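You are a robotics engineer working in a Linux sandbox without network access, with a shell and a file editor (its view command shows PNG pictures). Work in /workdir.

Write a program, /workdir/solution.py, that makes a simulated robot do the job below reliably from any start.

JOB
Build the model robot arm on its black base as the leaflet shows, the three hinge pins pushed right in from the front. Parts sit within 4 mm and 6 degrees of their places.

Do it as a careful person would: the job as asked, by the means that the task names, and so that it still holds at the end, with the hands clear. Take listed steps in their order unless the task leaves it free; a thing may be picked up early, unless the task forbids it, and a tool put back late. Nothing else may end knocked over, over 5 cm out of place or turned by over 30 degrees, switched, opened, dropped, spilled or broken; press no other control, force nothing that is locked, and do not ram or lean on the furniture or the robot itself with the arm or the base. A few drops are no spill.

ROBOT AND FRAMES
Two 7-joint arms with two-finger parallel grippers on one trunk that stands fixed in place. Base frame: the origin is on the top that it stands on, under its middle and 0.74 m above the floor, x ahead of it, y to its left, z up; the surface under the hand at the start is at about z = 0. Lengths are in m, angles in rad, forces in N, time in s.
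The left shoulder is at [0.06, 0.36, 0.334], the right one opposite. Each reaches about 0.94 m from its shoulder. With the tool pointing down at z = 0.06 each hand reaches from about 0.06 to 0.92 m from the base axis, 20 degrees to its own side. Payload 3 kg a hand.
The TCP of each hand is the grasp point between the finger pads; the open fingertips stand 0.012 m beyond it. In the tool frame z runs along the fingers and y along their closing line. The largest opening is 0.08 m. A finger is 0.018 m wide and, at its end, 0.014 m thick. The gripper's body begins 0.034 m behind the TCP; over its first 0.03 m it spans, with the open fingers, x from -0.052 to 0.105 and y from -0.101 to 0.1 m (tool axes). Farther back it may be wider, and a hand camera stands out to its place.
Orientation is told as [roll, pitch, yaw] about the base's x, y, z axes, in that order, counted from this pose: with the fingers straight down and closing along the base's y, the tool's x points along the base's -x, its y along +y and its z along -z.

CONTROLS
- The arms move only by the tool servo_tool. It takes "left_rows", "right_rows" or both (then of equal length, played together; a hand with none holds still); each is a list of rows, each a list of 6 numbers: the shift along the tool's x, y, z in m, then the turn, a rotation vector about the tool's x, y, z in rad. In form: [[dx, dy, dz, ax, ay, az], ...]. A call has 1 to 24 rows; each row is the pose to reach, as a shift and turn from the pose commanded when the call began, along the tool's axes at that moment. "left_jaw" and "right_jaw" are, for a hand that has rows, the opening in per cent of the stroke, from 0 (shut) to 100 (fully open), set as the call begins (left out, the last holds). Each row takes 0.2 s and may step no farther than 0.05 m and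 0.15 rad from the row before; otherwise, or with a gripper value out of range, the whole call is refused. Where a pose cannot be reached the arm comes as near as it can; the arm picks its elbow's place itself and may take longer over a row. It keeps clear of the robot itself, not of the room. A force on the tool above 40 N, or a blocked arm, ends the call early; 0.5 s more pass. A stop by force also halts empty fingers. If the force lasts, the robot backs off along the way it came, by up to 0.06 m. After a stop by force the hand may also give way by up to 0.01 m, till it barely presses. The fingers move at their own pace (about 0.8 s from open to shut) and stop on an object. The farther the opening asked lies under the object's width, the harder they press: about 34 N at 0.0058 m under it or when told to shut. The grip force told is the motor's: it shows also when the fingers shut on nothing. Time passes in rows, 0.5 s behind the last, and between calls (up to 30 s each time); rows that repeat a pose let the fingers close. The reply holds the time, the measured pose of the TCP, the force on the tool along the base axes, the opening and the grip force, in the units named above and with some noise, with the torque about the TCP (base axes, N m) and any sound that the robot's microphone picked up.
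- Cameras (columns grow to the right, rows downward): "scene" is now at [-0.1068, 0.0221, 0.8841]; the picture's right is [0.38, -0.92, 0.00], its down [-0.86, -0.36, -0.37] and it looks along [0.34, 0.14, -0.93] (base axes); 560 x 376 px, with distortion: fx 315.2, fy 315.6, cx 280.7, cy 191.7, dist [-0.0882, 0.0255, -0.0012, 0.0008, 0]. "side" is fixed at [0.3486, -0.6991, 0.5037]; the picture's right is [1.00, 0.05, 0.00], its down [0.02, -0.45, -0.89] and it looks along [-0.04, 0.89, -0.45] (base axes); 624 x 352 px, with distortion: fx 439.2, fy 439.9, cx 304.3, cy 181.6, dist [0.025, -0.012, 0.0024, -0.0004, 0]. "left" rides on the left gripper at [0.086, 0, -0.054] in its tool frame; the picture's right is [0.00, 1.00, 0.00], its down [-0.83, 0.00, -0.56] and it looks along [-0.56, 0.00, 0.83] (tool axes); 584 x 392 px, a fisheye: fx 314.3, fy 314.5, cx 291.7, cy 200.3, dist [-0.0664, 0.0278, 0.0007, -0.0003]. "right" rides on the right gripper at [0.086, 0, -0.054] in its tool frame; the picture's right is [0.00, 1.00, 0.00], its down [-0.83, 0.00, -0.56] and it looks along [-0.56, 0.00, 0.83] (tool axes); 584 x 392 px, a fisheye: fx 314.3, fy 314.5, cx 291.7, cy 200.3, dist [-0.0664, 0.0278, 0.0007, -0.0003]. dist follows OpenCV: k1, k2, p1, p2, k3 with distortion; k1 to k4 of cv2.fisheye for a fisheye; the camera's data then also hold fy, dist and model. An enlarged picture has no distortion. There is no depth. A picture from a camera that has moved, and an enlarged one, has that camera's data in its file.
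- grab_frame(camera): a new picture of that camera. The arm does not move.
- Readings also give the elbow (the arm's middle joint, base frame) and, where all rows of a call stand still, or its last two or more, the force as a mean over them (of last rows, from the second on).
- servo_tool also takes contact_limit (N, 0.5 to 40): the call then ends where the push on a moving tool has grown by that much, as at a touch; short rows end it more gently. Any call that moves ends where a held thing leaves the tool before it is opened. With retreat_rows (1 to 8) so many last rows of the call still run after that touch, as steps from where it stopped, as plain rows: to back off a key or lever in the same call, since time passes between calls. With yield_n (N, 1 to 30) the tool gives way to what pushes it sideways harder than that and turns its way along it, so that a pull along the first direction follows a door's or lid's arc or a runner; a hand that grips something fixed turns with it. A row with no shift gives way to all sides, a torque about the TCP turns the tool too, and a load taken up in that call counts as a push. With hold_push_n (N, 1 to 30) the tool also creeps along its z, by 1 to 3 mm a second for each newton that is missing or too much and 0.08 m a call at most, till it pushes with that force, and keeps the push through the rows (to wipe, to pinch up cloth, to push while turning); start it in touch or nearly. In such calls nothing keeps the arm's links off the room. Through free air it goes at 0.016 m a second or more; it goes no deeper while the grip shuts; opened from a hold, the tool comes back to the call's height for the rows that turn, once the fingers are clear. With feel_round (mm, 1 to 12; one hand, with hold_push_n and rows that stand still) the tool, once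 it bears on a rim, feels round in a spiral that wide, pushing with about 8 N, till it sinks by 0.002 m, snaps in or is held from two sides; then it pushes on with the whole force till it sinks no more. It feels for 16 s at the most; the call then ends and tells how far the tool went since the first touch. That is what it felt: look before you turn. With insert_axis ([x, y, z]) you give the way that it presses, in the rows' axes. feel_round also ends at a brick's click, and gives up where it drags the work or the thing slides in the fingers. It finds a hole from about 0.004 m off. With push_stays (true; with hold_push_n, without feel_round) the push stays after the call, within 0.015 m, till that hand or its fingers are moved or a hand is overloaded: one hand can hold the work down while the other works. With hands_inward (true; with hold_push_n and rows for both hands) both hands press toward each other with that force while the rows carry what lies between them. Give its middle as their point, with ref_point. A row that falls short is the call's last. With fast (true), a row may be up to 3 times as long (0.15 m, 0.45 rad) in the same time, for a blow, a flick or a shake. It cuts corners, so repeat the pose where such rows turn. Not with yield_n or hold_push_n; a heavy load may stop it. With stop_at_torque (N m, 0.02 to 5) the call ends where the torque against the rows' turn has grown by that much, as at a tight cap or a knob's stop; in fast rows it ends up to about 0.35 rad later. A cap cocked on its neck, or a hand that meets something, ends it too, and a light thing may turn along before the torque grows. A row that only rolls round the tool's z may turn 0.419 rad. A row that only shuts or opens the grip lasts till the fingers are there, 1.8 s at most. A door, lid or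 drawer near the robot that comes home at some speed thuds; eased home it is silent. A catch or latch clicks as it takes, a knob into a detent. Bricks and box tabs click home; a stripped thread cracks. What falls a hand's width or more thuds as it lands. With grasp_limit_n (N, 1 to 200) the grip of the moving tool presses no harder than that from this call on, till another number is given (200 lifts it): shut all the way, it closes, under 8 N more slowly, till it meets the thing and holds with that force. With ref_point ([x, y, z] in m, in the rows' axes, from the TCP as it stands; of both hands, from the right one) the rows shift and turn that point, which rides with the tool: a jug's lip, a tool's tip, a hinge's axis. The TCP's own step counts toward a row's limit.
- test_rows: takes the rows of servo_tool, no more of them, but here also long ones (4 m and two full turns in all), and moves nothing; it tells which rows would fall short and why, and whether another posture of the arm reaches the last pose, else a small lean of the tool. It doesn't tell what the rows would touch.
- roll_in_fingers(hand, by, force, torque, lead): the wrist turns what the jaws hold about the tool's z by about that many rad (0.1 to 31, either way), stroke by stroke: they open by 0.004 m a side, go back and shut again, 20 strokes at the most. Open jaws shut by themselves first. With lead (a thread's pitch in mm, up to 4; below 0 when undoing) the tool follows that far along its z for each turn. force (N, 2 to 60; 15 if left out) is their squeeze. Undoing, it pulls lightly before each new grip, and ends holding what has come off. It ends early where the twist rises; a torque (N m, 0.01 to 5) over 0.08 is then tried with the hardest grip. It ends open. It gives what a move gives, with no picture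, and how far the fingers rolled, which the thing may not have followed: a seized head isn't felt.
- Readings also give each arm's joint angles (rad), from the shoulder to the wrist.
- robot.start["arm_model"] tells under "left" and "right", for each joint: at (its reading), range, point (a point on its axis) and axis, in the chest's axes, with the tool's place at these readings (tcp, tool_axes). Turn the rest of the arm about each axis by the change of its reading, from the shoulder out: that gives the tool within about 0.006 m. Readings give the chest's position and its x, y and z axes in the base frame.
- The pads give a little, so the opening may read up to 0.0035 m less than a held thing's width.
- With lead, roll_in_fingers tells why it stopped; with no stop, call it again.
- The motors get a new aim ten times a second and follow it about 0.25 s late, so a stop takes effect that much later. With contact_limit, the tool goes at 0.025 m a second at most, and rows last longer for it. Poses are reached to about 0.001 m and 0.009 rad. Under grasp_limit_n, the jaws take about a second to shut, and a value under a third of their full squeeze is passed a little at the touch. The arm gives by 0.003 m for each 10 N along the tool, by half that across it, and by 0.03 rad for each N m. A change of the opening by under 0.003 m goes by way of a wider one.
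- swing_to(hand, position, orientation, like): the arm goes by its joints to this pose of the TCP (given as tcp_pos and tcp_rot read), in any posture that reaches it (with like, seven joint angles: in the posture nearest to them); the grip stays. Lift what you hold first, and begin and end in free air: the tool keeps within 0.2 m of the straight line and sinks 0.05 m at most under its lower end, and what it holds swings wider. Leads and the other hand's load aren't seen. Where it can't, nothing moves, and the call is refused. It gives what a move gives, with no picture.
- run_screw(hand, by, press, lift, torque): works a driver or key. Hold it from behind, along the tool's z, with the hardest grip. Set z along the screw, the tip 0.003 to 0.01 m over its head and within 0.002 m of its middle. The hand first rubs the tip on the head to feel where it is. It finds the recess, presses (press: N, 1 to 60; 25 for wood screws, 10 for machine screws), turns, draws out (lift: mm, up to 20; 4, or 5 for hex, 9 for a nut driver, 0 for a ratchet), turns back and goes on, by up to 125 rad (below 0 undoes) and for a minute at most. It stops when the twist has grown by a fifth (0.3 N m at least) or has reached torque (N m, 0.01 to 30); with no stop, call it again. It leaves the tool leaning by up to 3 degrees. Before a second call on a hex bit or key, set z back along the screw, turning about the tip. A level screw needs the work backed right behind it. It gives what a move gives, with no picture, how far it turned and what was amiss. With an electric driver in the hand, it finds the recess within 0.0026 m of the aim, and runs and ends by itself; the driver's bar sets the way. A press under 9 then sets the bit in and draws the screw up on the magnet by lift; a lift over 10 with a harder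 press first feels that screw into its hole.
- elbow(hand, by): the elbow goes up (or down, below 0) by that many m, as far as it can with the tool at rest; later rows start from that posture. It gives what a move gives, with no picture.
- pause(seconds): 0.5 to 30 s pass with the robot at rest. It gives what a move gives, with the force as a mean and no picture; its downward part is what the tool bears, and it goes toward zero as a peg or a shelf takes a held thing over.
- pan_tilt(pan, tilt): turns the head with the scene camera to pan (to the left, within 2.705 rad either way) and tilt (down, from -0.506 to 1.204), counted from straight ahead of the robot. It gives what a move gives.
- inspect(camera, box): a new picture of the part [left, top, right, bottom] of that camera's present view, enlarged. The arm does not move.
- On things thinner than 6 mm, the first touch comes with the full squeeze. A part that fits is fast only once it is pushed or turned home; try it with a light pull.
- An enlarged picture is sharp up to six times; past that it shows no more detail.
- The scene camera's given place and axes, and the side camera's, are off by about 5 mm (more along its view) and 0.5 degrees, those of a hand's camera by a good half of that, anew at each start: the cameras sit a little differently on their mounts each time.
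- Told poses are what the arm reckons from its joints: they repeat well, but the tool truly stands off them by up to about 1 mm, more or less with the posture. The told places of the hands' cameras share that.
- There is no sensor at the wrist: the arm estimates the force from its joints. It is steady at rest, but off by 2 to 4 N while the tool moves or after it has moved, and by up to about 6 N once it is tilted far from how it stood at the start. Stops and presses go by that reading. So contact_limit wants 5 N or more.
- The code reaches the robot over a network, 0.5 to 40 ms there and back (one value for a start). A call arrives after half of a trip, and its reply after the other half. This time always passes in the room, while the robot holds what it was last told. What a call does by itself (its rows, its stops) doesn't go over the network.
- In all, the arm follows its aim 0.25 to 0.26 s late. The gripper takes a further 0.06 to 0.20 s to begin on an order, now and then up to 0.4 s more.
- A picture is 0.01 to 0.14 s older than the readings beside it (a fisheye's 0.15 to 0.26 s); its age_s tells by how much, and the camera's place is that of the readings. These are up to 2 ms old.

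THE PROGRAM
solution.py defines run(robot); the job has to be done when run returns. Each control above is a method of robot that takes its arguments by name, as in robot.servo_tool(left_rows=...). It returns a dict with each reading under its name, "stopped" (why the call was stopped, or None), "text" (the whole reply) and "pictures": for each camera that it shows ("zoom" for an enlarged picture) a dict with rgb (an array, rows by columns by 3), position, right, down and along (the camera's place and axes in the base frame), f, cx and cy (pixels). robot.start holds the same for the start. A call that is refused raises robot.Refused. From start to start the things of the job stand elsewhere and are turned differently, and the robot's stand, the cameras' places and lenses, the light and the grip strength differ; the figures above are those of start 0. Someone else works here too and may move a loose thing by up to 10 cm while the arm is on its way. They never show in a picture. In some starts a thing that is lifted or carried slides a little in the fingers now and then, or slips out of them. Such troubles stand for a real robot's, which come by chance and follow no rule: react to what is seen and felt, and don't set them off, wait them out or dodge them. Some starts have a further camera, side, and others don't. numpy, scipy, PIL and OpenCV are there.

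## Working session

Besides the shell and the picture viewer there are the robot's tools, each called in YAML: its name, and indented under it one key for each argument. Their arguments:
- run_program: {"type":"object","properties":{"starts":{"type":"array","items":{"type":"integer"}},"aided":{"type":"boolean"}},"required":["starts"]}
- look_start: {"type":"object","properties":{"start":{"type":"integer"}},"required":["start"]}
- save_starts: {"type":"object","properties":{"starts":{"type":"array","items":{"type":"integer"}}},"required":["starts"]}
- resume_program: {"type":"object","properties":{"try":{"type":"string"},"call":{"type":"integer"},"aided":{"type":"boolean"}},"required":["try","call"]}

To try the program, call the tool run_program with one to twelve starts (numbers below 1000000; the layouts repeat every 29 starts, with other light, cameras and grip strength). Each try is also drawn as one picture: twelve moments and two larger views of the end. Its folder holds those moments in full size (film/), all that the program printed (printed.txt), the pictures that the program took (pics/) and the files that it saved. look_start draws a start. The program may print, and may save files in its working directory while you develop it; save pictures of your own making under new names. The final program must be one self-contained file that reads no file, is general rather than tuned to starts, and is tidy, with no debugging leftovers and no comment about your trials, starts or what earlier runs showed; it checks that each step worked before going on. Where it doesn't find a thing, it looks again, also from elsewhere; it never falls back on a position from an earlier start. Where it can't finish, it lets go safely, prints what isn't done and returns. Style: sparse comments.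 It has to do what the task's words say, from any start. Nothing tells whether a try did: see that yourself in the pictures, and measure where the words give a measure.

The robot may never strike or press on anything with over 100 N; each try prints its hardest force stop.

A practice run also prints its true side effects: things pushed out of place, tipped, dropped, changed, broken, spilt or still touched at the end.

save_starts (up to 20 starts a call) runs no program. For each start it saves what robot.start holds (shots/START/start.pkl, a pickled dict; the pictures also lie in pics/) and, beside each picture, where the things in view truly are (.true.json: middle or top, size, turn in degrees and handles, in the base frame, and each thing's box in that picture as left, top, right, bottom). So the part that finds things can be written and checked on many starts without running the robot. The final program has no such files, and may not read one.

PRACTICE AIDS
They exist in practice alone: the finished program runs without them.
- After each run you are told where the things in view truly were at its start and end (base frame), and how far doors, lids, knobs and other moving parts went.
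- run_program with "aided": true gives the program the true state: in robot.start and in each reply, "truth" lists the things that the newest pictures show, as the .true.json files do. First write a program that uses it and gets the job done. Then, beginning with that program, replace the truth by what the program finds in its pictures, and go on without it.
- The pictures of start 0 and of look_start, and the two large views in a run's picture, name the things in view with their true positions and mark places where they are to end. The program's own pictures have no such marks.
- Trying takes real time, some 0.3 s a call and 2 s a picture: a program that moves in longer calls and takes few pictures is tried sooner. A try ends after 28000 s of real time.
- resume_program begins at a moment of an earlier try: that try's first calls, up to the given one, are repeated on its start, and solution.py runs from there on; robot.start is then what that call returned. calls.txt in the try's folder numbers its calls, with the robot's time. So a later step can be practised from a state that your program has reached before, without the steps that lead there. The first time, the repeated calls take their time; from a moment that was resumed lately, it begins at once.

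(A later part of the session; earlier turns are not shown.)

```bash
cd /workdir && cat src/c_vision.py src/d_body.py
```

```text
# ---------------------------------------------------------------- pictures and edge fitting

class Picture:
    """An undistorted picture with its camera's pose."""

    def __init__(self, rgb, T, f, centre):
        self.rgb, self.T, self.f, self.centre = rgb, T, f, np.asarray(centre, float)
        self.size = np.array(rgb.shape[1::-1])
        self.levels, self.blind = {}, None

    @property
    def eye(self):
        return self.T[:3, 3]

    @property
    def matrix(self):
        return np.array([[self.f, 0, self.centre[0]], [0, self.f, self.centre[1]], [0, 0, 1]]) @ self.T[:3, :3].T

    def project(self, points):
        v = (points - self.eye) @ self.T[:3, :3]
        return self.f * v[..., :2] / np.maximum(v[..., 2:], 1e-3) + self.centre

    def rays(self, pixels):
        v = (np.asarray(pixels, float) - self.centre) / self.f
        return np.concatenate([v, np.ones_like(v[..., :1])], -1) @ self.T[:3, :3].T

    def ground(self, pixels, height=0.0):
        ray = self.rays(pixels)
        return self.eye + ray * (height - self.eye[2]) / np.minimum(ray[..., 2:], -1e-3)

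    def shows(self, points, border=3):
        uv = self.project(points)
        inside = ((uv > border) & (uv < self.size - 1 - border)).all(-1)
        if self.blind is not None:
            inside[inside] = ~self.blind[tuple(uv[inside].astype(int).T[::-1])]
        return inside

    def cut(self, points, border):
        """The piece of the picture round the points."""
        uv, border = self.project(points), border / self.pixel(points.mean(0))
        (left, top), (right, bottom) = low, _ = np.clip([uv.min(0) - border, uv.max(0) + border], [(0, 0), (8, 8)],
                                                        [self.size - 8, self.size]).astype(int)
        piece = Picture(self.rgb[top:bottom, left:right], self.T, self.f, self.centre - low)
        piece.blind = self.blind[top:bottom, left:right]
        return piece

    def pixel(self, point):
        return (point - self.eye) @ self.T[:3, 2] / self.f

    def gradients(self, blur):
        if blur not in self.levels:
            smooth = cv2.GaussianBlur(self.rgb.astype(np.float32), (0, 0), blur)
            gx, gy = (cv2.Sobel(smooth, cv2.CV_32F, a, 1 - a, scale=blur / 3.2) for a in (1, 0))
            floor = np.percentile(np.linalg.norm(gx[::5, ::5], axis=2), 40)
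            self.levels[blur] = gx, gy, 1.0 + 1.5 * floor
        return self.levels[blur]


def sample(image, uv):
    uv = np.asarray(uv, np.float32)
    return cv2.remap(image, uv[..., 0], uv[..., 1], cv2.INTER_LINEAR, borderMode=cv2.BORDER_REPLICATE)


class Edges:
    """A shape's visible edge points in one picture, each with the picture's edges found across it."""

    def __init__(self, picture, shape, T, reach, hiders=(), count=500):
        self.picture = picture
        self.pixel = picture.pixel(apply(T, shape.middle))
        spacing = max(3 * self.pixel, shape.radius * 16 / count)
        local, tangent, outward, rim = shape.outline(apply(inv(T), picture.eye), spacing)
        points = apply(T, local)
        seen = picture.shows(points)
        for other, place in hiders:
            seen[seen] = ~other.hides(apply(inv(place), points[seen]), apply(inv(place), picture.eye))
        along = picture.project(points + MM * tangent @ T[:3, :3].T) - picture.project(points)
        seen &= np.linalg.norm(along, axis=1) > 0.25 * MM / self.pixel
        self.local, self.rim, points, along = local[seen], rim[seen], points[seen], unit(along[seen])
        self.uv, self.normal = picture.project(points), along[:, ::-1] * [1, -1]
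        self.side = np.sign(dot(picture.project(points + MM * outward[seen] @ T[:3, :3].T) - self.uv, self.normal))
        self.found = self.weight = np.zeros((len(points), 4))
        if len(points):
            self.search(along, max(reach / self.pixel, 4.0))

    def search(self, along, reach):
        blur = 1.0 if reach < 12 else 1.6 if reach < 30 else 2.6
        gx, gy, floor = self.picture.gradients(blur)
        step = 0.8 * blur
        offsets = np.arange(-int(reach / step) - 1, int(reach / step) + 2) * step
        line = self.uv[:, None] + offsets[:, None] * self.normal[:, None]
        gx, gy = (sum(sample(g, line + k * blur * along[:, None]) for k in (-1.5, 0, 1.5)) / 3 for g in (gx, gy))
        nx, ny = self.normal.T[:, :, None, None].astype(np.float32)
        across = np.linalg.norm(gx * nx + gy * ny, axis=2)
        clean = np.maximum(across - 1.5 * np.linalg.norm(gx * ny - gy * nx, axis=2) - 0.5 * floor, 0)
        a, b, c = across[:, :-2], across[:, 1:-1], across[:, 2:]
        strength = np.where((b > a) & (b >= c), clean[:, 1:-1], 0)
        place = offsets[1:-1] + step * 0.5 * (c - a) / np.maximum(2 * b - a - c, 1e-6)
        best = np.argsort(-strength, axis=1)[:, :5]
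        strength, self.found = np.take_along_axis(strength, best, 1), np.take_along_axis(place, best, 1)
        self.weight = strength / (strength + 2 * floor) * (0.4 + 0.6 * strength / (strength.max(1, keepdims=True) + 1e-6))

    def match(self, T, sigma):
        """Offset in m from each point to its likely edge, and how sure that is."""
        now = dot(self.picture.project(apply(T, self.local)) - self.uv, self.normal)
        miss = (self.found - now[:, None]) * self.pixel
        weight = self.weight * np.exp(-0.5 * (miss / max(sigma, 1.1 * self.pixel)) ** 2)
        total = weight.sum(1)
        return (weight * miss).sum(1) / (total + 1e-9), total / (total + 0.15)

    def slopes(self, T, about):
        points = apply(T, self.local)
        R = self.picture.T[:3, :3]
        v = (points - self.picture.eye) @ R
        g = np.c_[self.normal, -dot(self.normal, v[:, :2]) / v[:, 2]] @ R.T * (self.picture.f * self.pixel / v[:, 2:])
        return np.c_[g, np.cross(points - about, g)]


def spread(shift, angle, axes=None):
    """Information matrix of a pose known to within shift (mm) and angle (degrees) along the given axes."""
    A = np.kron(np.eye(2), np.eye(3) if axes is None else axes)
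    return A @ np.diag(np.r_[np.ones(3) * shift * MM, np.ones(3) * angle * DEG] ** -2) @ A.T


FIXED = spread(0.001, 0.0001)


def lever(offset):
    """Turns a twist about one point into the same twist about a point that far away."""
    A = np.eye(6)
    A[:3, 3:] = np.cross(offset, np.eye(3))
    return A


class Guess:
    """A shape, where it is thought to be and how firmly; a fit moves T and fills in the rest."""

    def __init__(self, shape, T, prior, about=None):
        self.shape, self.T, self.start, self.prior = shape, T, T, prior
        self.about = apply(T, shape.middle) if about is None else about
        self.edges, self.info, self.tolerance = [], np.zeros((6, 6)), MM

    @property
    def seen(self):
        return sum(len(e.local) for e in self.edges)

    def score(self, choose=lambda e: e.rim > -2):
        """The share of the chosen edge points that lie on an edge of a picture."""
        sure = np.concatenate([e.match(self.T, self.tolerance)[1][choose(e)] for e in self.edges])
        return float(np.minimum(sure / 0.6, 1).mean()) if len(sure) > 5 else 0.0


class View:
    """A picture, what may hide things in it, and how firmly its camera's pose is known."""

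    def __init__(self, picture, hiders=(), prior=FIXED):
        self.picture, self.hiders, self.prior = copy.copy(picture), list(hiders), prior
        self.start, self.about = picture.T, picture.eye


def fit(guesses, views, reach=4 * MM, count=500, finest=0.0):
    """Moves shapes and cameras together till the shapes' edges lie on the pictures' edges."""
    while True:
        for guess in guesses:
            others = [(g.shape, g.T) for g in guesses if g is not guess]
            guess.edges = [Edges(v.picture, guess.shape, guess.T, reach, v.hiders + others, count) for v in views]
        pixel = min(e.pixel for guess in guesses for e in guess.edges)
        for sigma in np.geomspace(reach / 2, reach / 5, 5):
            fit_step(guesses, views, sigma)
        if reach <= max(4.5 * pixel, finest):
            break
        reach /= 2.2
    for guess in guesses:
        guess.tolerance = max(0.3 * MM, 1.1 * pixel, finest / 3)
    return guesses[0]


def fit_step(guesses, views, sigma):
    n = len(guesses)
    info = block_diag(*[x.prior for x in guesses + views])
    pull = -info @ np.concatenate([twist_to(g.start, g.T, g.about) for g in guesses]
                                  + [twist_to(v.start, v.picture.T, v.about) for v in views])
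    for i, guess in enumerate(guesses):
        guess.info = np.zeros((6, 6))
        for k, (view, e) in enumerate(zip(views, guess.edges)):
            miss, sure = e.match(guess.T, sigma)
            J = e.slopes(guess.T, guess.about)
            # neighbouring points err alike, so many of them count for little more than a few
            weight = sure * 25 / max(len(miss), 100) / max(0.15 * MM, 0.6 * e.pixel, 0.3 * sigma) ** 2
            # one picture tells little of how far away a shape is, as its size and its edges are not known exactly
            sight = guess.about - view.about
            slack = np.c_[J[:, :3] @ sight * 0.015, e.side * max(0.1 * MM, 0.3 * e.pixel)]
            J = np.c_[J, -J @ lever(sight), miss, slack]
            H = (J * weight[:, None]).T @ J
            H = H[:13, :13] - H[:13, 13:] @ np.linalg.solve(H[13:, 13:] + np.eye(2), H[13:, :13])
            both = np.r_[6 * i:6 * i + 6, 6 * (n + k):6 * (n + k) + 6]
            guess.info += H[:6, :6]
            info[np.ix_(both, both)] += H[:12, :12]
            pull[both] += H[:12, 12]
    moves = np.linalg.solve(info, pull).reshape(-1, 6)
    for guess, move in zip(guesses, moves):
        guess.T = twisted(guess.T, move, guess.about)
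    for view, move in zip(views, moves[n:]):
        view.picture.T = twisted(view.picture.T, move, view.about)


# ---------------------------------------------------------------- the robot's own build

UPPER_ARM, FORE_ARM, WRIST_TO_TCP = np.array([[0.0825, 0, 0.316], [-0.0825, 0, 0.384], [-0.088, 0, 0.207]])
FINGERS_DOWN = np.diag([-1.0, 1.0, -1.0])
STROKE = 80 * MM

# balls (x, y, z, radius in mm) that cover each link of the right arm; the left arm is its mirror image
LINKS = (
    ((0, 0, -170, 58), (0, -5, -115, 58), (0, -30, -60, 58), (0, -35, 0, 58), (0, -72, 0, 57)),
    ((0, 35, 0, 58), (0, 72, 0, 57), (0, 30, 60, 58), (0, 5, 115, 58), (0, 0, 170, 57)),
    ((0, 0, 215, 57), (25, 15, 262, 57), (82, 28, 316, 54), (82, 58, 316, 52), (55, 35, 290, 54)),
    ((0, -28, 0, 54), (0, -58, 0, 52), (-35, -32, 35, 54), (-75, -8, 70, 56), (-82, 0, 115, 56)),
    ((0, 0, -220, 56), (0, 40, -185, 42), (0, 72, -150, 32), (0, 85, -110, 28), (0, 88, -70, 30), (0, 80, -25, 40),
     (0, 78, 0, 50), (0, 40, 0, 50)),
    ((0, -8, 0, 50), (-45, 0, -5, 48), (-88, 0, -38, 46), (-88, 0, 0, 48), (-88, 0, 45, 46)),
    ((0, 0, -135, 48),),
)
FOOT = ((0, 0, 105, 62), (0, 0, 50, 72), (-50, 0, 75, 66), (-100, 0, 60, 62), (-10, 62, 15, 34), (-10, -62, 15, 34),
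        (-65, 58, 15, 34), (-65, -58, 15, 34), (-120, 50, 15, 34), (-120, -50, 15, 34), (40, 30, 10, 36),
        (40, -30, 10, 36), (12, 0, 111, 88))
MAST = ([(0, 0, 20, 62), (0, 0, 65, 40)] + [(x, 0, 95, 36) for x in range(-120, 61, 36)]
        + [(-0.3 * h, 0, 100 + h, 45) for h in range(30, 331, 50)] + [(-100, 0, z, 55) for z in range(480, 900, 70)]
        + [(-110, 0, 890, 90)])
HAND_BALLS = ([(0, y, -52, 27) for y in range(-84, 85, 28)] + [(0, y, -80, 36) for y in range(-74, 75, 37)]
              + [(93, 0, -66, 26), (58, 0, -84, 20), (-38, 0, -64, 28), (0, -58, -122, 38), (0, 72, -120, 32),
                 (0, 0, -115, 46)])
FINGER_BALLS = ((0, 7, 4, 14), (0, 9, -12, 15), (0, 12, -27, 17))
HAND_SOLIDS = [
    Solid([(x * s, y * t, z) for x, y, z in ((18, 99, -34), (23, 101, -45), (31, 101, -75), (31, 98, -100))
           for s in (-1, 1) for t in (-1, 1)]),
    box((-53, -20), 16, (-82, -46)), box((76, 106), 14, (-84, -48)),
    prism([(20, -102), (20, -84), (80, -64), (90, -82)], 1, (-14, 14)), lathe([(45, -135), (45, -100)])]
FINGER = [(x * s, y, z) for x, z, ys in ((9, 12, (0, 14)), (10.5, -20, (0, 23)), (10.5, -34, (0, 23)))
          for y in ys for s in (-1, 1)]
HAND_SKIN = np.vstack([s.skin(12 * MM) for s in HAND_SOLIDS])
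FINGER_SKIN = Solid(FINGER).skin(6 * MM)
MIRROR = np.array([1, -1, 1])


def both_fingers(points, width):
    points = points + [0, width / 2, 0]
    return np.vstack([points, points * MIRROR])


def hand_skin(width):
    return np.vstack([both_fingers(FINGER_SKIN, width), HAND_SKIN])


def hand_corners(width):
    return np.vstack([both_fingers(FINGER_SKIN[::6], width), HAND_SKIN[::8]]
                     + [solid.corners for solid in HAND_SOLIDS[:3]])


def hand_shape(width):
    fingers = both_fingers((np.array(FINGER) * [1.1, 1.05, 1] + [0, -0.5, 0.8]) * MM, width).reshape(2, -1, 3) / MM
    shape = Hider(HAND_SOLIDS[:2] + [Solid(f) for f in fingers])
    shape.width = width  # dev
    return shape


def hand_balls(width, side):
    body, finger = np.array(HAND_BALLS) * MM, np.array(FINGER_BALLS) * MM
    fingers = np.c_[both_fingers(finger[:, :3], width), np.tile(finger[:, 3], 2)]
    return np.vstack([body * [1, side, 1, 1], fingers])


def carried(poses, points):
    return points @ np.swapaxes(poses[..., :3, :3], -1, -2) + poses[..., None, :3, 3]


class Arm:
    """The kinematics of one arm; joint angles come in arrays of one posture a row."""

    def __init__(self, start, name):
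        model = start["arm_model"][name]
        self.name = name
        self.low, self.high = np.array(model["range"]).T
        self.shoulder = np.array(model["point"][0]) + start["chest position"]
        self.side = np.sign(model["axis"][0][2])
        self.signs = np.where(np.arange(7) % 2, 1, self.side)
        self.links = [np.array(link) * MM * [1, self.side, 1, 1] for link in LINKS]
        self.radii = np.concatenate([link[:, 3] for link in self.links])
        self.owner = np.concatenate([[k] * len(link) for k, link in enumerate(self.links)])
        self.foot = np.array(FOOT) * MM + [*self.shoulder[:2], 0, 0]
        self.column = np.vstack([self.foot, [[*self.shoulder - h * EZ, 70 * MM] for h in (0, 0.055, 0.11, 0.17)]])

    def frames(self, q):
        q = np.atleast_2d(q) * self.signs
        R = [rz(q[:, 0])]
        for i in range(1, 7):
            R.append(R[-1] @ (ry if i % 2 else rz)(q[:, i]))
        shoulder = np.broadcast_to(self.shoulder, (len(q), 3))
        elbow = shoulder + R[2] @ UPPER_ARM
        wrist = elbow + R[3] @ FORE_ARM
        T = np.zeros((len(q), 7, 4, 4))
        T[..., :3, :3], T[..., 3, 3] = np.stack(R, 1), 1
        T[..., :3, 3] = np.stack([shoulder] * 3 + [elbow, wrist, wrist, wrist + R[5] @ WRIST_TO_TCP], 1)
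        return T

    def tool(self, q):
        return self.frames(q)[0, 6]

    def balls(self, frames):
        return np.concatenate([carried(frames[:, k], link[:, :3]) for k, link in enumerate(self.links)], 1)

    def filled(self, q, gear):
        """All balls of the arm and the gear on its tool, over the given postures."""
        frames = self.frames(q)
        points = np.concatenate([self.balls(frames), carried(frames[:, 6], gear[:, :3])], 1).reshape(-1, 3)
        return np.vstack([np.c_[points, np.tile(np.r_[self.radii, gear[:, 3]] + 10 * MM, len(frames))], self.foot])

    def slack(self, q):
        return np.minimum(q - self.low, self.high - q).min(-1)

    def solve(self, poses, samples=48):
        """Postures that put the tool at the poses, for many angles of the last joint, and the pose each is for."""
        poses = np.reshape(poses, (-1, 4, 4))
        index = np.repeat(np.arange(len(poses)), samples)
        q7 = np.tile(np.linspace(self.low[6] + 0.1, self.high[6] - 0.1, samples), len(poses)) * self.side
        R6 = poses[index, :3, :3] @ rz(-q7)
        reach = poses[index, :3, 3] - R6 @ WRIST_TO_TCP - self.shoulder
        a, b = np.linalg.norm(UPPER_ARM), np.linalg.norm(FORE_ARM)
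        cos4 = (dot(reach, reach) - a * a - b * b) / (2 * a * b)
        q4 = (np.arccos(np.clip(cos4, -1, 1)) + np.arctan2(UPPER_ARM[0], UPPER_ARM[2])
              - np.arctan2(FORE_ARM[0], FORE_ARM[2]))
        in4, in6 = ry(-q4) @ UPPER_ARM + FORE_ARM, np.einsum("nji,nj->ni", R6, reach)
        sin5 = -in6[:, 1] / in4[:, 0]
        ok = (abs(cos4) < 0.985) & (abs(sin5) < 1)
        q7, R6, q4, in4, in6, q5 = q7[ok], R6[ok], q4[ok], in4[ok], in6[ok], np.arcsin(sin5[ok])
        found = []
        for q5 in (q5, np.copysign(np.pi, q5) - q5):
            q6 = np.arctan2(in4[:, 0] * np.cos(q5), in4[:, 2]) - np.arctan2(in6[:, 0], in6[:, 2])
            q6 = (q6 + 1.8) % (2 * np.pi) - 1.8
            R3 = R6 @ ry(-q6) @ rz(-q5) @ ry(-q4)
            for s in (1, -1):
                q1, q3 = np.arctan2(s * R3[:, 1, 2], s * R3[:, 0, 2]), np.arctan2(s * R3[:, 2, 1], -s * R3[:, 2, 0])
                found.append(np.c_[q1, s * np.arccos(np.clip(R3[:, 2, 2], -1, 1)), q3, q4, q5, q6, q7] * self.signs)
        q = np.vstack(found)
        inside = self.slack(q) > 0.06
        return q[inside], np.tile(index[ok], 4)[inside]

    def jacobian(self, frames):
        axes = np.where((np.arange(7) % 2)[:, None], frames[..., :3, 1], frames[..., :3, 2]) * self.signs[:, None]
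        return np.concatenate([np.cross(axes, frames[:, 6:, :3, 3] - frames[..., :3, 3]), axes], 2).swapaxes(1, 2)

    def follow(self, q, poses):
        """The postures that rows through these poses lead to, and whether they get there with ease."""
        q, trail, ok = np.atleast_2d(q), [], True
        for T in poses:
            before = q
            for _ in range(2):
                frames = self.frames(q)
                error = np.c_[T[:3, 3] - frames[:, 6, :3, 3], rotvec(T[:3, :3] @ frames[:, 6, :3, :3].swapaxes(1, 2))]
                J = self.jacobian(frames)
                q = q + (np.linalg.solve(J @ J.swapaxes(1, 2) + 1e-5 * np.eye(6), error[..., None]) * J).sum(1)
            ok = ok & (abs(error).max(1) < 0.006) & (abs(q - before).max(1) < 0.3) & (self.slack(q) > 0.05)
            trail.append(q)
        return np.stack(trail, 1), ok

    def nimbleness(self, q):
        """Small near postures from which the tool cannot move every way."""
        J = self.jacobian(self.frames(q)) * np.array([1, 1, 1, 0.3, 0.3, 0.3])[:, None]
        return np.linalg.svd(J, compute_uv=False)[:, -1]
```

```bash
cd /workdir && cat src/e_plan.py
```

```text
# ---------------------------------------------------------------- free space

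AMPLE = 40 * MM


class Part:
    def __init__(self, kind, T):
        self.kind, self.T = kind, T
        self.step = None

    @property
    def middle(self):
        return apply(self.T, self.kind.shape.middle)

    @property
    def corners(self):
        return apply(self.T, self.kind.shape.corners)


class Table:
    """How far it is to the things on the table other than the kit, given a map of how high they may be."""
    CELL, LAYER = 4 * MM, 8 * MM
    X, Y, Z = np.arange(-0.24, 1.0, CELL), np.arange(-1.0, 1.16, CELL), np.arange(0, 0.62, LAYER)
    CELLS = np.stack(np.meshgrid(X, Y, [0.0], indexing="ij"), -1)[:, :, 0]
    LEVELS = np.array([0, 16, 40, 70, 100, 140, 180, 225, 275, 370, 480, 1500]) * MM

    def __init__(self, height):
        self.field = np.full((len(self.Z), *height.shape), 255, np.uint8)
        for floor, level in zip(self.LEVELS, self.LEVELS[1:]):
            away = cv2.distanceTransform((height <= floor).astype(np.uint8), cv2.DIST_L2, 5).clip(0, 1000) * self.CELL
            for k in np.flatnonzero(self.Z < level + 0.13):
                if k == 0 or self.Z[k] > level:
                    layer = (np.hypot(away, max(self.Z[k] - level, 0)) / MM).clip(0, 255).astype(np.uint8)
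                np.minimum(self.field[k], layer, out=self.field[k])

    @classmethod
    def index(cls, x, y):
        return tuple(((v - axis[0]) / cls.CELL + 0.5).clip(0, len(axis) - 1).astype(int)
                     for v, axis in ((x, cls.X), (y, cls.Y)))

    def room(self, x, y, z):
        layer = (z / self.LAYER + 0.5).clip(0, len(self.Z) - 1).astype(int)
        return np.minimum(self.field[(layer, *self.index(x, y))] * MM, z)


class Obstacles:
    """The table and solids; each solid is taken as a box whose upright edges may be rounded."""

    def __init__(self, table, placed):
        self.table = table
        rows = [(T[:3, :3], apply(T, s.middle), s.half, s.rounding) for s, T in placed]
        self.axes, self.middles, self.halves, self.roundings = (np.array(column) for column in zip(*rows))
        self.extents = np.einsum("nij,nj->ni", abs(self.axes), self.halves)

    def room(self, points, radii=0.0, ample=AMPLE):
        xyz = np.ascontiguousarray(points.reshape(-1, 3).T)
        reach = ample + np.max(radii)
        room = self.table.room(*xyz) if self.table else np.full(xyz.shape[1], reach)
        lows, highs = self.middles - self.extents - reach, self.middles + self.extents + reach
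        for k in np.flatnonzero(((lows < xyz.max(1)) & (highs > xyz.min(1))).all(1)):
            i = np.flatnonzero((xyz[2] < highs[k, 2]) & (xyz[1] > lows[k, 1]) & (xyz[1] < highs[k, 1])
                               & (xyz[0] > lows[k, 0]) & (xyz[0] < highs[k, 0]))
            if len(i):
                u, v, w = abs(self.axes[k].T @ (xyz[:, i] - self.middles[k, :, None])) - self.halves[k, :, None]
                r = self.roundings[k]
                room[i] = np.minimum(room[i], past_corner(past_corner(u + r, v + r) - r, w))
        return np.minimum(room.reshape(points.shape[:-1]) - radii, ample)


def past_corner(u, v):
    far = np.maximum(u, v)
    return np.where(np.minimum(u, v) > 0, np.sqrt(u * u + v * v), far)


def placed(parts):
    return [(solid, part.T) for part in parts for solid in part.kind.shape.solids]


def between_balls(points, radii, others, other_radii):
    points, others = points.astype(np.float32), others.astype(np.float32)
    square = dot(points, points)[..., None, :] - 2 * others @ points.swapaxes(-1, -2) + dot(others, others)[..., None]
    return (np.sqrt(np.maximum(square, 0)) - other_radii[:, None].astype(np.float32)).min(-2) - radii


def moved_balls(T, balls):
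    return np.c_[apply(T, balls[:, :3]), balls[:, 3]]


def load_balls(shape, T):
    """Balls that cover a shape at T."""
    balls = []
    for solid in shape.solids:
        counts = np.ceil(solid.half / (11 * MM)).astype(int)
        cell = solid.half / counts
        for index in np.ndindex(*counts):
            balls.append([*(solid.middle - solid.half + (2 * np.array(index) + 1) * cell), 0.85 * np.linalg.norm(cell)])
    return moved_balls(T, np.array(balls))


class Space:
    """What one arm has to keep clear of: obstacles, the rest of the robot, and itself."""
    LEVERS = np.array([0.75, 0.75, 0.5, 0.55, 0.25, 0.28, 0.14])

    def __init__(self, arm, obstacles, robot_balls):
        self.arm, self.obstacles, self.shy = arm, obstacles, 12 * MM
        self.others = np.vstack([robot_balls, (np.array(MAST) - [0, 0, 0, 8]) * MM])

    def room(self, q, gear, touching=False):
        """Clearance of each ball of the arm and of the gear on its tool; touching gear may near the obstacles."""
        arm, n = self.arm, len(self.arm.radii)
        frames = arm.frames(q)
        points = np.concatenate([arm.balls(frames), carried(frames[:, 6], gear[:, :3])], 1)
        radii, owner = np.r_[arm.radii, gear[:, 3]], np.r_[arm.owner, [7] * len(gear)]
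        room = np.full(points.shape[:2], AMPLE)
        span = slice(5, n if touching else None)
        room[:, span] = self.obstacles.room(points[:, span], radii[span])
        own = between_balls(points, radii, self.others[:, :3], self.others[:, 3])
        low = owner >= 4
        own[:, low] = np.minimum(own[:, low], between_balls(points[:, low], radii[low], arm.foot[:, :3], arm.foot[:, 3]))
        for moving, fixed in (((owner == 4) & (np.arange(len(owner)) > 21), owner <= 1),
                              (owner >= 5, owner <= 2), (owner == 7, (owner == 3) | (np.arange(len(owner)) == 20))):
            gaps = between_balls(points[:, moving], radii[moving], points[:, fixed], radii[fixed])
            own[:, moving] = np.minimum(own[:, moving], gaps)
        return np.minimum(room, own - self.shy)

    def route(self, start, goal, gear, margin=22 * MM):
        """Postures to swing through from start to goal, or None."""
        ends = np.array([start, goal])
        tight = self.room(ends, gear) - 2 * MM

        def length(a, b):
            return np.linalg.norm((a - b) * self.LEVERS, axis=-1)

        def free(q):
            ramp = 0.1 * np.maximum(length(q[:, None], ends) - 0.02, 0)
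            need = np.minimum((tight + ramp[..., None]).min(1), margin)
            return (self.room(q, gear) >= need).all(1)

        def clear(a, b):
            q = np.linspace(a, b, int(length(a, b) / 0.012) + 2)
            return free(q[2::5]).all() and free(q).all() if len(q) > 8 else free(q).all()

        def link(trees, q):
            """Joins q to a node of each tree that it can be reached from; a path if that links both trees."""
            chains = []
            for tree in trees:
                for chain in sorted(tree, key=lambda c: length(c[-1], q))[:2]:
                    if clear(chain[-1], q):
                        chains.append(chain + [q])
                        tree.append(chains[-1])
                        break
            return chains[0] + chains[1][-2::-1] if len(chains) == 2 else None

        if clear(start, goal):
            return self.split([start, goal])
        rng, trees = np.random.default_rng(0), ([[start]], [[goal]])
        for sigma in np.repeat([0.15, 0.25, 0.4, 0.6, 0.8], 3):
            q = start + rng.uniform(-0.1, 1.1, (60, 1)) * (goal - start) + rng.normal(0, sigma, (60, 7))
            q = np.clip(q, self.arm.low + 0.1, self.arm.high - 0.1)
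            q = q[free(q)]
            for via in q[np.argsort(length(q, start) + length(q, goal))[:14]]:
                path = link(trees, via)
                if path:
                    k = 0
                    while k < len(path) - 2:
                        del path[k + 1:next(j for j in range(len(path) - 1, k, -1) if j == k + 1 or clear(path[k], path[j]))]
                        k += 1
                    return self.split(path)
        return None

    def split(self, path):
        """Cuts a path into swings along which the tool keeps near a straight line."""
        out = []
        for a, b in zip(path, path[1:]):
            p = self.arm.frames(np.linspace(a, b, 17))[:, 6, :3, 3]
            astray = np.linalg.norm(p - np.linspace(p[0], p[-1], 17), axis=1).max()
            if astray > 0.14 or p[:, 2].min() < min(p[0, 2], p[-1, 2]) - 0.03:
                out += self.split([a, (a + b) / 2, b])
            else:
                out.append(b)
        return out


# ---------------------------------------------------------------- grips and reaches

PAD_MIDDLE = 3.5 * MM
PAD = np.array([(x, 0, z) for x in np.linspace(-8, 8, 17) for z in np.linspace(-4, 11, 9)]) * MM
EASY = np.array([0, 0.1, 0, 2.0, 0, 1.05, -0.785])


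def shortfall(value, enough):
    return np.maximum(1 - value / enough, 0) ** 2


class Grip:
    """The tool's pose in a part's frame."""

    def __init__(self, T, width, cost=0.0):
        self.T, self.width, self.cost = T, width, cost


@functools.cache
def grips_of(kind):
    grips, known = [], np.zeros((1, 4, 4))
    for pinch in kind.pinches:
        found = []
        for angle in np.arange(0, 360, 5 if kind.round else 10) * DEG:
            z = turn(pinch.axis * angle) @ (EX if pinch.axis[2] else EZ)
            for y in (pinch.axis, -pinch.axis):
                T = pose(np.c_[np.cross(y, z), y, z], pinch.middle - PAD_MIDDLE * z)
                if (kind.shape.distance(apply(T, both_fingers(FINGER_SKIN, pinch.width + 2 * MM))).min() > 0.5 * MM
                        and kind.shape.distance(apply(T, HAND_SKIN)).min() > 5 * MM):
                    found.append((T, (kind.shape.distance(apply(T, both_fingers(PAD, pinch.width))) < 0.4 * MM).mean()))
        best = max(touch for _, touch in found)
        for T, touch in found:
            if touch > 0.7 * best and abs(known - T).max((1, 2)).min() > 1e-4:
                grips.append(Grip(T, pinch.width, pinch.cost + 0.5 * (1 - touch / best)))
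                known = np.vstack([known, kind.turns @ T])
    return grips


def lean_cost(poses):
    lean = np.arccos(np.clip(-poses[..., 2, 2], -1, 1))
    return np.where(lean < 101 * DEG, 0.35 * (lean / (45 * DEG)) ** 2, np.inf)


def posture_cost(arm, q):
    away = (q * arm.signs - EASY) * [0.1, 0.15, 0.2, 0.1, 0.15, 0.12, 0.1]
    return dot(away, away) + shortfall(arm.slack(q), 0.35)


def straight(A, B, step=20 * MM):
    shift, angle = gap(A, B)
    n = max(1, int(np.ceil(max(shift / step, angle / 0.1))))
    return [blend(A, B, (k + 1) / n) for k in range(n)]


def through(poses, step):
    return [poses[0]] + [T for A, B in zip(poses, poses[1:]) for T in straight(A, B, step)]


class Reach:
    """A swing to the start of a trail of postures, then straight moves through before, T and after."""

    def __init__(self, before, T, after, opening, trails, costs):
        self.before, self.T, self.after, self.opening = before, T, after, opening
        self.trails, self.costs, self.cost, self.trail = trails, costs, costs.min(), trails[costs.argmin()]


def squeeze_cost(room):
    """The cost of the room (poses, points) left round the fingers and round the hand's body."""
    fingers, body = room
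    cost = 0.6 * shortfall(fingers, 6 * MM) + 2 * shortfall(body, 18 * MM)
    return np.where((fingers > MM) & (body > 4 * MM), cost, np.inf)


class Visit:
    """Ways for a hand to take a part at a pose, or to put it there; outward is the shift that frees the part.

    costs holds an estimate for each grip and each turn of the part; improve makes a grip's best one firmer."""

    def __init__(self, space, kind, T, outward, taking, grips=None):
        self.space, self.obstacles, self.outward, self.taking = space, space.obstacles, outward, taking
        self.grips = grips or grips_of(kind)
        self.tools = (T @ kind.turns) @ np.array([grip.T for grip in self.grips])[:, None]
        self.itself = Obstacles(None, placed([Part(kind, T)]))
        self.load = load_balls(kind.shape, T)
        self.costs = lean_cost(self.tools) + 0.4
        self.stage, self.reaches = np.zeros(len(self.grips), int), {}

    def squeeze(self, poses, points, fingers):
        room = self.obstacles.room(carried(poses, points), ample=18 * MM)
        return squeeze_cost((room[:, :fingers].min(1), room[:, fingers:].min(1)))

    def arm_cost(self, q, gear):
        arm, room = self.space.arm, self.space.room(q, gear, True).min(1)
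        return (posture_cost(arm, q) + np.where(room > 0, 1.5 * shortfall(room, 30 * MM), np.inf)
                + 2 * shortfall(arm.nimbleness(q), 0.09))

    def improve(self, g, most):
        """Works on grip g if it has not passed stage most yet; tells whether it did."""
        grip, costs, arm = self.grips[g], self.costs[g], self.space.arm
        live, k = np.flatnonzero(np.isfinite(costs)), costs.argmin()
        if self.stage[g] > most or (g, k) in self.reaches:
            return False
        if self.stage[g] == 0:
            costs[live] += self.squeeze(self.tools[g, live], hand_corners(grip.width + 7 * MM), 2 * len(FINGER_SKIN[::6]))
        elif self.stage[g] == 1:
            q, index = arm.solve(self.tools[g, live], 20 if len(live) > 2 else 48)
            least = np.full(len(live), np.inf)
            if len(q):
                np.minimum.at(least, index, self.arm_cost(q, hand_balls(grip.width, arm.side)))
            costs[live] += least - 0.45
        else:
            reach = self.reaches[g, k] = self.reach(self.tools[g, k], grip)
            costs[k] = reach.cost - 0.4 if reach else np.inf
        self.stage[g] = min(self.stage[g] + 1, 2)
        return True

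    def hand_cost(self, poses, width, empty):
        """The cost of passing through these poses with the fingers that far apart."""
        poses, skin = np.array(through(poses, 13 * MM)), hand_skin(width)
        if empty and self.itself.room(carried(poses, skin), ample=2 * MM).min() < 1.5 * MM:
            return np.inf
        return self.squeeze(poses, skin, 2 * len(FINGER_SKIN)).max()

    def loaded_path(self, T, grip):
        """The way from T out into free air with the part in the hand, and its cost."""
        free = shifted(T, self.outward)
        cost, best = self.hand_cost([T, free], grip.width, False), (np.inf, None)
        load, hand = self.load + np.r_[self.outward, 0], moved_balls(free, hand_balls(grip.width, 1))
        back = -T[:3, 2]
        for k, way in enumerate((unit(self.outward), back, EZ, unit(back * [1, 1, 0.1])) if cost < np.inf else ()):
            shifts = np.linspace(0, 40 * MM, 4)[:, None, None] * way
            room = self.obstacles.room(load[:, :3] + shifts, load[:, 3]).min(1)
            end = min(room[-1], self.obstacles.room(hand[:, :3] + shifts[-1], hand[:, 3]).min())
            extra = 0.05 * k + 0.6 * shortfall(end, 25 * MM)
            if room.min() > min(room[0] - MM, 5 * MM) and cost + extra < best[0] - 0.05:
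                away = shifted(free, shifts[-1, 0])
                total = max(cost, self.hand_cost([free, away], grip.width, False)) + extra
                best = min(best, (total, [free, away]), key=lambda b: b[0])
        return best

    def empty_path(self, T, grip):
        """The way from T out into free air with open fingers, their opening, and its cost."""
        best = (np.inf, None, None)
        for k, way in enumerate((-T[:3, 2], unit(self.outward), EZ)):
            for spare, extra in ((9, 0), (6, 0.1), (3.5, 0.35)):
                if extra + 0.2 * k < best[0] - 0.1:
                    opening, away = min(grip.width + 2 * spare * MM, STROKE), shifted(T, 75 * MM * way)
                    total = self.hand_cost([T, away], opening, True) + extra + 0.2 * k
                    best = min(best, (total, [away], opening), key=lambda b: b[0])
        return best

    def reach(self, T, grip):
        first, loaded = self.loaded_path(T, grip)
        second, empty, opening = self.empty_path(T, grip) if loaded else (np.inf, None, None)
        if not empty:
            return None
        before, after = (empty, loaded) if self.taking else (loaded[::-1], empty)
        arm, gear = self.space.arm, hand_balls(opening, self.space.arm.side)
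        q = arm.solve(before[0])[0]
        costs = self.arm_cost(q, gear) if len(q) else np.array([np.inf])
        if costs.min() == np.inf:
            return None
        trails, ok = arm.follow(q[np.argsort(costs)[:min(14, np.isfinite(costs).sum())]],
                                through(before + [T] + after, 30 * MM))
        if not ok.any():
            return None
        costs = self.arm_cost(trails[ok].reshape(-1, 7), gear).reshape(ok.sum(), -1).max(1)
        costs += max(first, second) + 0.3 * min(first, second) + lean_cost(T)
        return Reach(before, T, after, opening, trails[ok], costs) if costs.min() < np.inf else None


class Transfer:
    """One grip that serves to take a part and to put it somewhere."""

    def __init__(self, arm, grip, take, put):
        self.arm, self.grip, self.take, self.put = arm, grip, take, put
        costs = take.costs[:, None] + put.costs + 0.06 * abs(take.trails[:, None, -1] - put.trails[:, 0]).sum(2)
        i, k = np.unravel_index(costs.argmin(), costs.shape)
        take.trail, put.trail = take.trails[i], put.trails[k]
        self.cost = grip.cost + take.cost + put.cost


def plan_transfer(pairs, limit=9.0):
    """A cheap transfer among pairs of a taking and a putting visit, and its pair's number."""
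    own = np.array([grip.cost for grip in pairs[0][0].grips])
    while True:
        totals = np.array([own + take.costs.min(1) + put.costs.min(1) for take, put in pairs])
        n, g = np.unravel_index(totals.argmin(), totals.shape)
        if totals[n, g] > limit:
            return None, None
        take, put = pairs[n]
        if not any(visit.improve(g, stage) for stage in range(3) for visit in (put, take)):
            return Transfer(take.space.arm, take.grips[g], *(v.reaches[g, v.costs[g].argmin()] for v in (take, put))), n
```

```bash
cd /workdir && cat src/f_hand.py src/g_survey.py
```

```text
# ---------------------------------------------------------------- hands and cameras

MOUNT = pose(np.array([[0, 1, 0], [-0.8279, 0, -0.5609], [-0.5609, 0, 0.8279]]).T, (0.086, 0, -0.054))


class Mishap(Exception):
    """Something did not go as planned; the step starts again from what is there now."""


def camera_pose(data):
    R = Rotation.from_matrix(np.array([data["right"], data["down"], data["along"]]).T).as_matrix()
    return pose(R, data["position"])


class Camera:
    """told is the pose that the robot reports; told @ fix is where the camera really sits."""

    def __init__(self, robot, name):
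        self.robot, self.name, self.lens = robot, name, robot.start["pictures"][name]
        self.size = np.array(self.lens["rgb"].shape[1::-1])
        self.told, self.fix = camera_pose(self.lens), np.eye(4)

    @property
    def eye(self):
        return (self.told @ self.fix)[:3, 3]

    def pixels(self, points):
        lens, v = self.lens, apply(inv(self.told @ self.fix), points)
        side = np.hypot(v[:, 0], v[:, 1]) + 1e-9
        angle, k = np.arctan2(side, v[:, 2]), lens["dist"]
        if lens.get("model") == "fisheye":
            r = angle * np.polyval([*k[::-1], 1], angle ** 2)
        else:
            r = np.tan(np.minimum(angle, 1.0))
            r *= 1 + k[0] * r ** 2 + k[1] * r ** 4
        return lens["f"] * v[:, :2] * (r / side)[:, None] + (lens["cx"], lens["cy"])

    def shows(self, points):
        uv = self.pixels(points)
        return ((uv > 0) & (uv < self.size)).all(1)

    def enlarged(self, middle, half):
        half = np.clip(half, self.size.min() / 12, self.size / 2 - 1)
        middle = np.clip(middle, half + 0.5, self.size - half - 0.5)
        reply = self.robot.inspect(camera=self.name, box=np.r_[middle - half, middle + half].tolist())
        data = reply["pictures"]["zoom"]
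        self.told = camera_pose(data)
        return Picture(data["rgb"], self.told @ self.fix, data["f"], (data["cx"], data["cy"]))

    def zoom(self, points, border=8 * MM):
        """An enlarged picture of the place where the points are."""
        uv = self.pixels(points).clip(0, self.size)
        border *= self.lens["f"] / np.linalg.norm(points.mean(0) - self.eye)
        return self.enlarged((uv.min(0) + uv.max(0)) / 2, np.ptp(uv, axis=0) / 2 + border)

    def overview(self, low, high, pixel=0.8 * MM):
        """Enlarged pictures of the table from low to high, joined as if the camera looked straight down."""
        self.told = camera_pose(self.robot.grab_frame(camera=self.name)["pictures"][self.name])
        width, height = ((np.array(high) - low) / pixel).astype(int)
        whole = Picture(np.zeros((height, width, 3), np.float32), pose(rx(np.pi), self.eye), self.eye[2] / pixel,
                        (self.eye[:2] - (low[0], high[1])) * (1, -1) / pixel)
        whole.blind = np.ones((height, width), bool)
        ground = self.pixels(whole.ground(np.mgrid[:width:25, :height:25].reshape(2, -1).T))
        tiles = (4, 4) if self.name == "scene" else (3, 2)
        half = self.size / tiles / 2
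        for index in np.ndindex(*tiles):
            middle = (2 * np.array(index) + 1) * half
            if (abs(ground - middle) < half).all(1).any():
                tile = self.enlarged(middle, 1.06 * half)
                warp = tile.matrix @ np.linalg.inv(whole.matrix)
                rgba = cv2.warpPerspective(np.dstack([tile.rgb, np.full_like(tile.rgb[..., 0], 255)]), warp, (width, height),
                                           flags=cv2.INTER_LINEAR | cv2.WARP_INVERSE_MAP)
                fresh, shared = (rgba[..., 3] == 255) & whole.blind, (rgba[..., 3] == 255) & ~whole.blind
                gain = np.median((whole.rgb[shared] + 1) / (rgba[shared, :3] + 1.0), axis=0) if shared.sum() > 99 else 1
                whole.rgb[fresh], whole.blind[fresh] = rgba[fresh, :3] * gain, False
        whole.rgb *= 130 / np.median(whole.rgb[~whole.blind, 1])
        return whole


class Hand(Arm):
    def __init__(self, robot, name):
        super().__init__(robot.start, name)
        self.robot, self.camera = robot, Camera(robot, name)
        self.held = self.grip = None
        self.read(robot.start)
        self.aim = self.T

    def read(self, reply):
        name = self.name
        self.T = pose(Rotation.from_euler("xyz", reply[name + "_tcp_rot"]).as_matrix() @ FINGERS_DOWN,
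                      reply[name + "_tcp_pos"])
        self.q, self.width = np.array(reply[name + "_joint angles"]), reply[name + "_grip_width"]
        self.force = np.array(reply.get(name + "_mean force", reply[name + "_contact_force"]))
        self.camera.told = self.T @ MOUNT
        if self.held:
            self.held.T = self.T @ inv(self.grip.T)
        return reply["stopped"]

    @property
    def gear(self):
        balls = hand_balls(self.width, self.side)
        return np.vstack([balls, load_balls(self.held.kind.shape, inv(self.grip.T))]) if self.held else balls

    def rows(self, poses):
        steps = inv(self.aim) @ np.array(poses)
        return {self.name + "_rows": np.c_[steps[:, :3, 3], rotvec(steps[:, :3, :3])].tolist()}

    def reaches(self, poses):
        return "fall short" not in self.robot.test_rows(**self.rows(poses))["text"]

    def play(self, poses, opening=None, **options):
        """Moves through poses, one a row; returns why it was stopped, if it was."""
        if opening is not None:
            options[self.name + "_jaw"] = float(np.clip(100 * opening / STROKE, 0, 100))
        for k in range(0, len(poses), 24):
            reply = self.robot.servo_tool(**self.rows(poses[k:k + 24]), **options)
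            stopped = self.read(reply) or ("out of reach" if "out of reach" in reply["text"] else None)
            note("play", self.name, len(poses[k:k + 24]), options, "err", twist_to(poses[k:k + 24][-1], self.T, self.T[:3, 3]) * 1e3, "F", self.force, "w", self.width, stopped or "", odd(reply))  # dev
            self.aim = self.T if stopped else poses[k:k + 24][-1]
            if stopped:
                return stopped
        return None

    def move(self, *poses, step=20 * MM, **options):
        stopped = self.play(through([self.aim, *poses], step)[1:], **options)
        if stopped:
            raise Mishap(f"the {self.name} hand did not get through: {stopped}")

    def settle(self, T, away):
        """Comes to T by a last step long enough for the motors to take it in full."""
        self.move(twisted(T, np.r_[2.4 * MM * away, 0.024 * away], T[:3, 3]), T, step=12 * MM)

    def rest(self):
        self.read(self.robot.pause(seconds=0.5))

    def jaws(self, opening):
        return self.play([self.aim], opening)

    def swing(self, q, halvings=3):
        T = self.tool(q)
        angles = Rotation.from_matrix(T[:3, :3] @ FINGERS_DOWN).as_euler("xyz")
        try:
            reply = self.robot.swing_to(hand=self.name, position=T[:3, 3].tolist(), orientation=angles.tolist(),
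                                        like=q.tolist())
        except self.robot.Refused:
            note("halved", halvings, self.name, self.q.round(3).tolist(), q.round(3).tolist())  # dev
            if not halvings:
                raise
            for via in ((self.q + q) / 2, q):
                self.swing(via, halvings - 1)
            return
        stopped = self.read(reply)
        self.aim = self.T if stopped else T
        note("swing", self.name, "t", reply["time"], "dq", (self.q - q).round(2), "err", twist_to(T, self.T, self.T[:3, 3]) * 1e3, stopped or "")  # dev
        if stopped:
            raise Mishap(f"the {self.name} arm was stopped: {stopped}")


# ---------------------------------------------------------------- finding things on the table

# log(red / green) and log(blue / green), counted from those of the wood
HUES = {"wood": (0, 0), "grey": (-0.19, 0.27), "teal": (-0.7, 0.28), "blue": (-0.55, 0.68), "yellow": (-0.05, -0.62),
        "red": (0.62, 0.1)}
ON_TABLE = spread([10, 10, 1.0], [0.3, 0.3, 10])
SHRINK = 2


def disc(radius):
    return cv2.getStructuringElement(cv2.MORPH_ELLIPSE, (2 * radius + 1,) * 2)


def fill(mask, uv, value=1):
    cv2.fillConvexPoly(mask, cv2.convexHull(np.round(np.clip(uv, -2e4, 2e4)).astype(np.int32)), value)


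@functools.cache
def headings(kind, stance):
    """The different poses of a part that lies in one of its stances, turned about the upright."""
    poses = np.array(spins(24 * int(np.ceil(kind.shape.radius / (45 * MM))))) @ kind.stances[stance]
    traces = np.einsum("aij,btij->abt", poses[:, :3, :3], (poses[:, None] @ kind.turns)[..., :3, :3]).max(2)
    return poses[~np.tril(traces > 2.9999, -1).any(1)]


def bulky(mask, size):
    return cv2.morphologyEx(mask.astype(np.uint8), cv2.MORPH_OPEN, np.ones((size | 1, size | 1), np.uint8)) > 0


class Overview:
    """A picture of the table from above with its pixels sorted by colour; the robot's balls and solids hide some."""

    def __init__(self, picture, balls, solids):
        self.picture = picture
        hidden = picture.blind.astype(np.uint8)
        rim = np.c_[circle(1, 16), np.zeros(16)]
        for *middle, radius in balls:
            points = middle + (radius + 4 * MM) * 1.05 * rim @ swing_between(EZ, unit(picture.eye - middle)).T
            if points[:, 2].max() < picture.eye[2] - 0.03:
                fill(hidden, picture.project(points))
        for points in solids:
            fill(hidden, picture.project(points[points[:, 2] < picture.eye[2] - 0.005]))
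        picture.blind = hidden > 0
        self.seen = ~picture.blind[::SHRINK, ::SHRINK]
        log = np.log(cv2.GaussianBlur(picture.rgb.astype(np.float32), (0, 0), 1)[::SHRINK, ::SHRINK] + 6)
        hue = log[..., ::2] - log[..., 1:2]
        known = hue[self.seen]
        warmth = known[:, 0] - known[:, 1]
        known = known[np.linalg.norm(known - np.median(known[warmth > np.percentile(warmth, 70)], 0), axis=1) < 0.12]
        away = np.linalg.norm((hue - np.median(known, 0))[..., None, :] - np.float32(list(HUES.values())), axis=3)
        self.hue = away.argmin(2)
        self.wood = self.seen & (away[..., 0] < 0.11)
        light, share = (cv2.blur(np.float32(v), (99, 99)) for v in (self.wood * log[..., 1], self.wood))
        self.light = log[..., 1] - light / (share + 1e-6)
        self.top = np.zeros(self.wood.shape, np.uint8)
        bare = cv2.morphologyEx(self.wood.astype(np.uint8), cv2.MORPH_OPEN, disc(3))
        fill(self.top, cv2.findNonZero(bare)[:, 0] if bare.any() else np.zeros((1, 2)))
        self.top[cv2.dilate(bulky(bare == 0, 99).astype(np.uint8), disc(3)) > 0] = 0

    def pixels(self, points):
        return self.picture.project(points) / SHRINK

    def cover(self, parts):
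        mask = np.zeros(self.wood.shape, np.uint8)
        for solid, T in placed(parts):
            fill(mask, self.pixels(apply(T, solid.corners)))
        return cv2.dilate(mask, disc(1)) > 0

    def evidence(self, colour, parts):
        """1 where a pixel has the colour, -1 where it has not, 0 where the robot or a known part may hide it."""
        number = lambda name: list(HUES).index(name if name in HUES else "grey")
        like = self.hue == number(colour)
        if colour not in HUES:
            like &= self.light < -0.45 if colour == "black" else self.light > -0.1
        known = self.seen.copy()
        for k in range(1, len(HUES)):
            known &= ~((self.hue == k) & self.cover([p for p in parts if number(p.kind.shape.solids[0].colour) == k]))
        return np.where(like, 1, -1).astype(np.float32) * known

    def match(self, kind, T, evidence, reach):
        """How well the part's silhouette agrees with the evidence at best within reach, and at which pose."""
        solids = kind.shape.solids
        corners = [self.pixels(apply(T, solid.corners)) for solid in solids]
        low = np.floor(np.vstack(corners).min(0)).astype(int) - 5
        size = np.vstack(corners).max(0).astype(int) + 6 - low
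        inside, whole = np.zeros((2, *size[::-1]), np.uint8)
        for solid, uv in zip(solids, corners):
            fill(whole, uv - low)
            if solid.colour == solids[0].colour:
                fill(inside, uv - low)
        ring = cv2.dilate(whole, disc(4)) - cv2.dilate(whole, disc(1))
        kernel = np.float32(0.65 * inside / inside.sum() - 0.35 * ring / ring.sum())
        scale = self.picture.pixel(apply(T, solids[0].middle)) * SHRINK
        n = int(reach / scale)
        window = cv2.warpAffine(evidence, np.float32([[1, 0, n - low[0]], [0, 1, n - low[1]]]), tuple(size + 2 * n),
                                flags=cv2.INTER_NEAREST)
        _, score, _, (u, v) = cv2.minMaxLoc(cv2.matchTemplate(window, kernel, cv2.TM_CCORR))
        return score, shifted(T, scale * np.array([u - n, n - v, 0]))

    def fitted(self, kind, T, others, reach, **options):
        picture = self.picture.cut(apply(T, kind.shape.corners), reach + 8 * MM)
        hiders = in_the_way([(p.kind.shape, p.T) for p in others], picture.eye, apply(T, kind.shape.corners))
        return fit([Guess(kind.shape, T, ON_TABLE)], [View(picture, hiders)], reach, **options)

    def find(self, kind, parts, fallen):
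        """The best new sighting of a part, as laid out or fallen over: its score and its pose."""
        first = kind.shape.solids[0]
        evidence = self.evidence(first.colour, parts)
        patches = cv2.morphologyEx((evidence > 0).astype(np.uint8), cv2.MORPH_CLOSE, disc(2))
        depth = cv2.distanceTransform(patches, cv2.DIST_L2, 3) * self.top
        pixel = self.picture.pixel(np.zeros(3)) * SHRINK
        rough = []
        for _ in range(40):
            _, deepest, _, seed = cv2.minMaxLoc(depth)
            if deepest * pixel < 0.4 * np.sort(first.half)[1]:
                break
            cv2.circle(depth, seed, int(max(kind.shape.radius / pixel, 1.5 * deepest)), 0, -1)
            for stance in range(1, len(kind.stances)) if fallen else (0,):
                for T in headings(kind, stance):
                    middle = apply(T, first.middle)
                    T = shifted(T, self.picture.ground(np.array(seed) * SHRINK, middle[2]) - middle)
                    rough.append(self.match(kind, T, evidence, kind.shape.radius))
        rough = sorted((r for r in rough if r[0] > 0.4), key=lambda r: -r[0])[:24]
        quick = [self.fitted(kind, T, parts, 5 * MM, count=120, finest=5 * MM) for _, T in rough]
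        best = (0.0, None)
        for guess in sorted(quick, key=lambda g: -g.score())[:3]:
            guess = self.fitted(kind, guess.T, parts, 3 * MM)
            agree = self.match(kind, guess.T, evidence, 0)[0]
            note("   cand", kind.name, fallen, guess.score(), agree, guess.seen, apply(guess.T, kind.shape.middle))  # dev
            best = max(best, (guess.score() * min(1, agree / 0.7), guess.T), key=lambda b: b[0])
        return best
```

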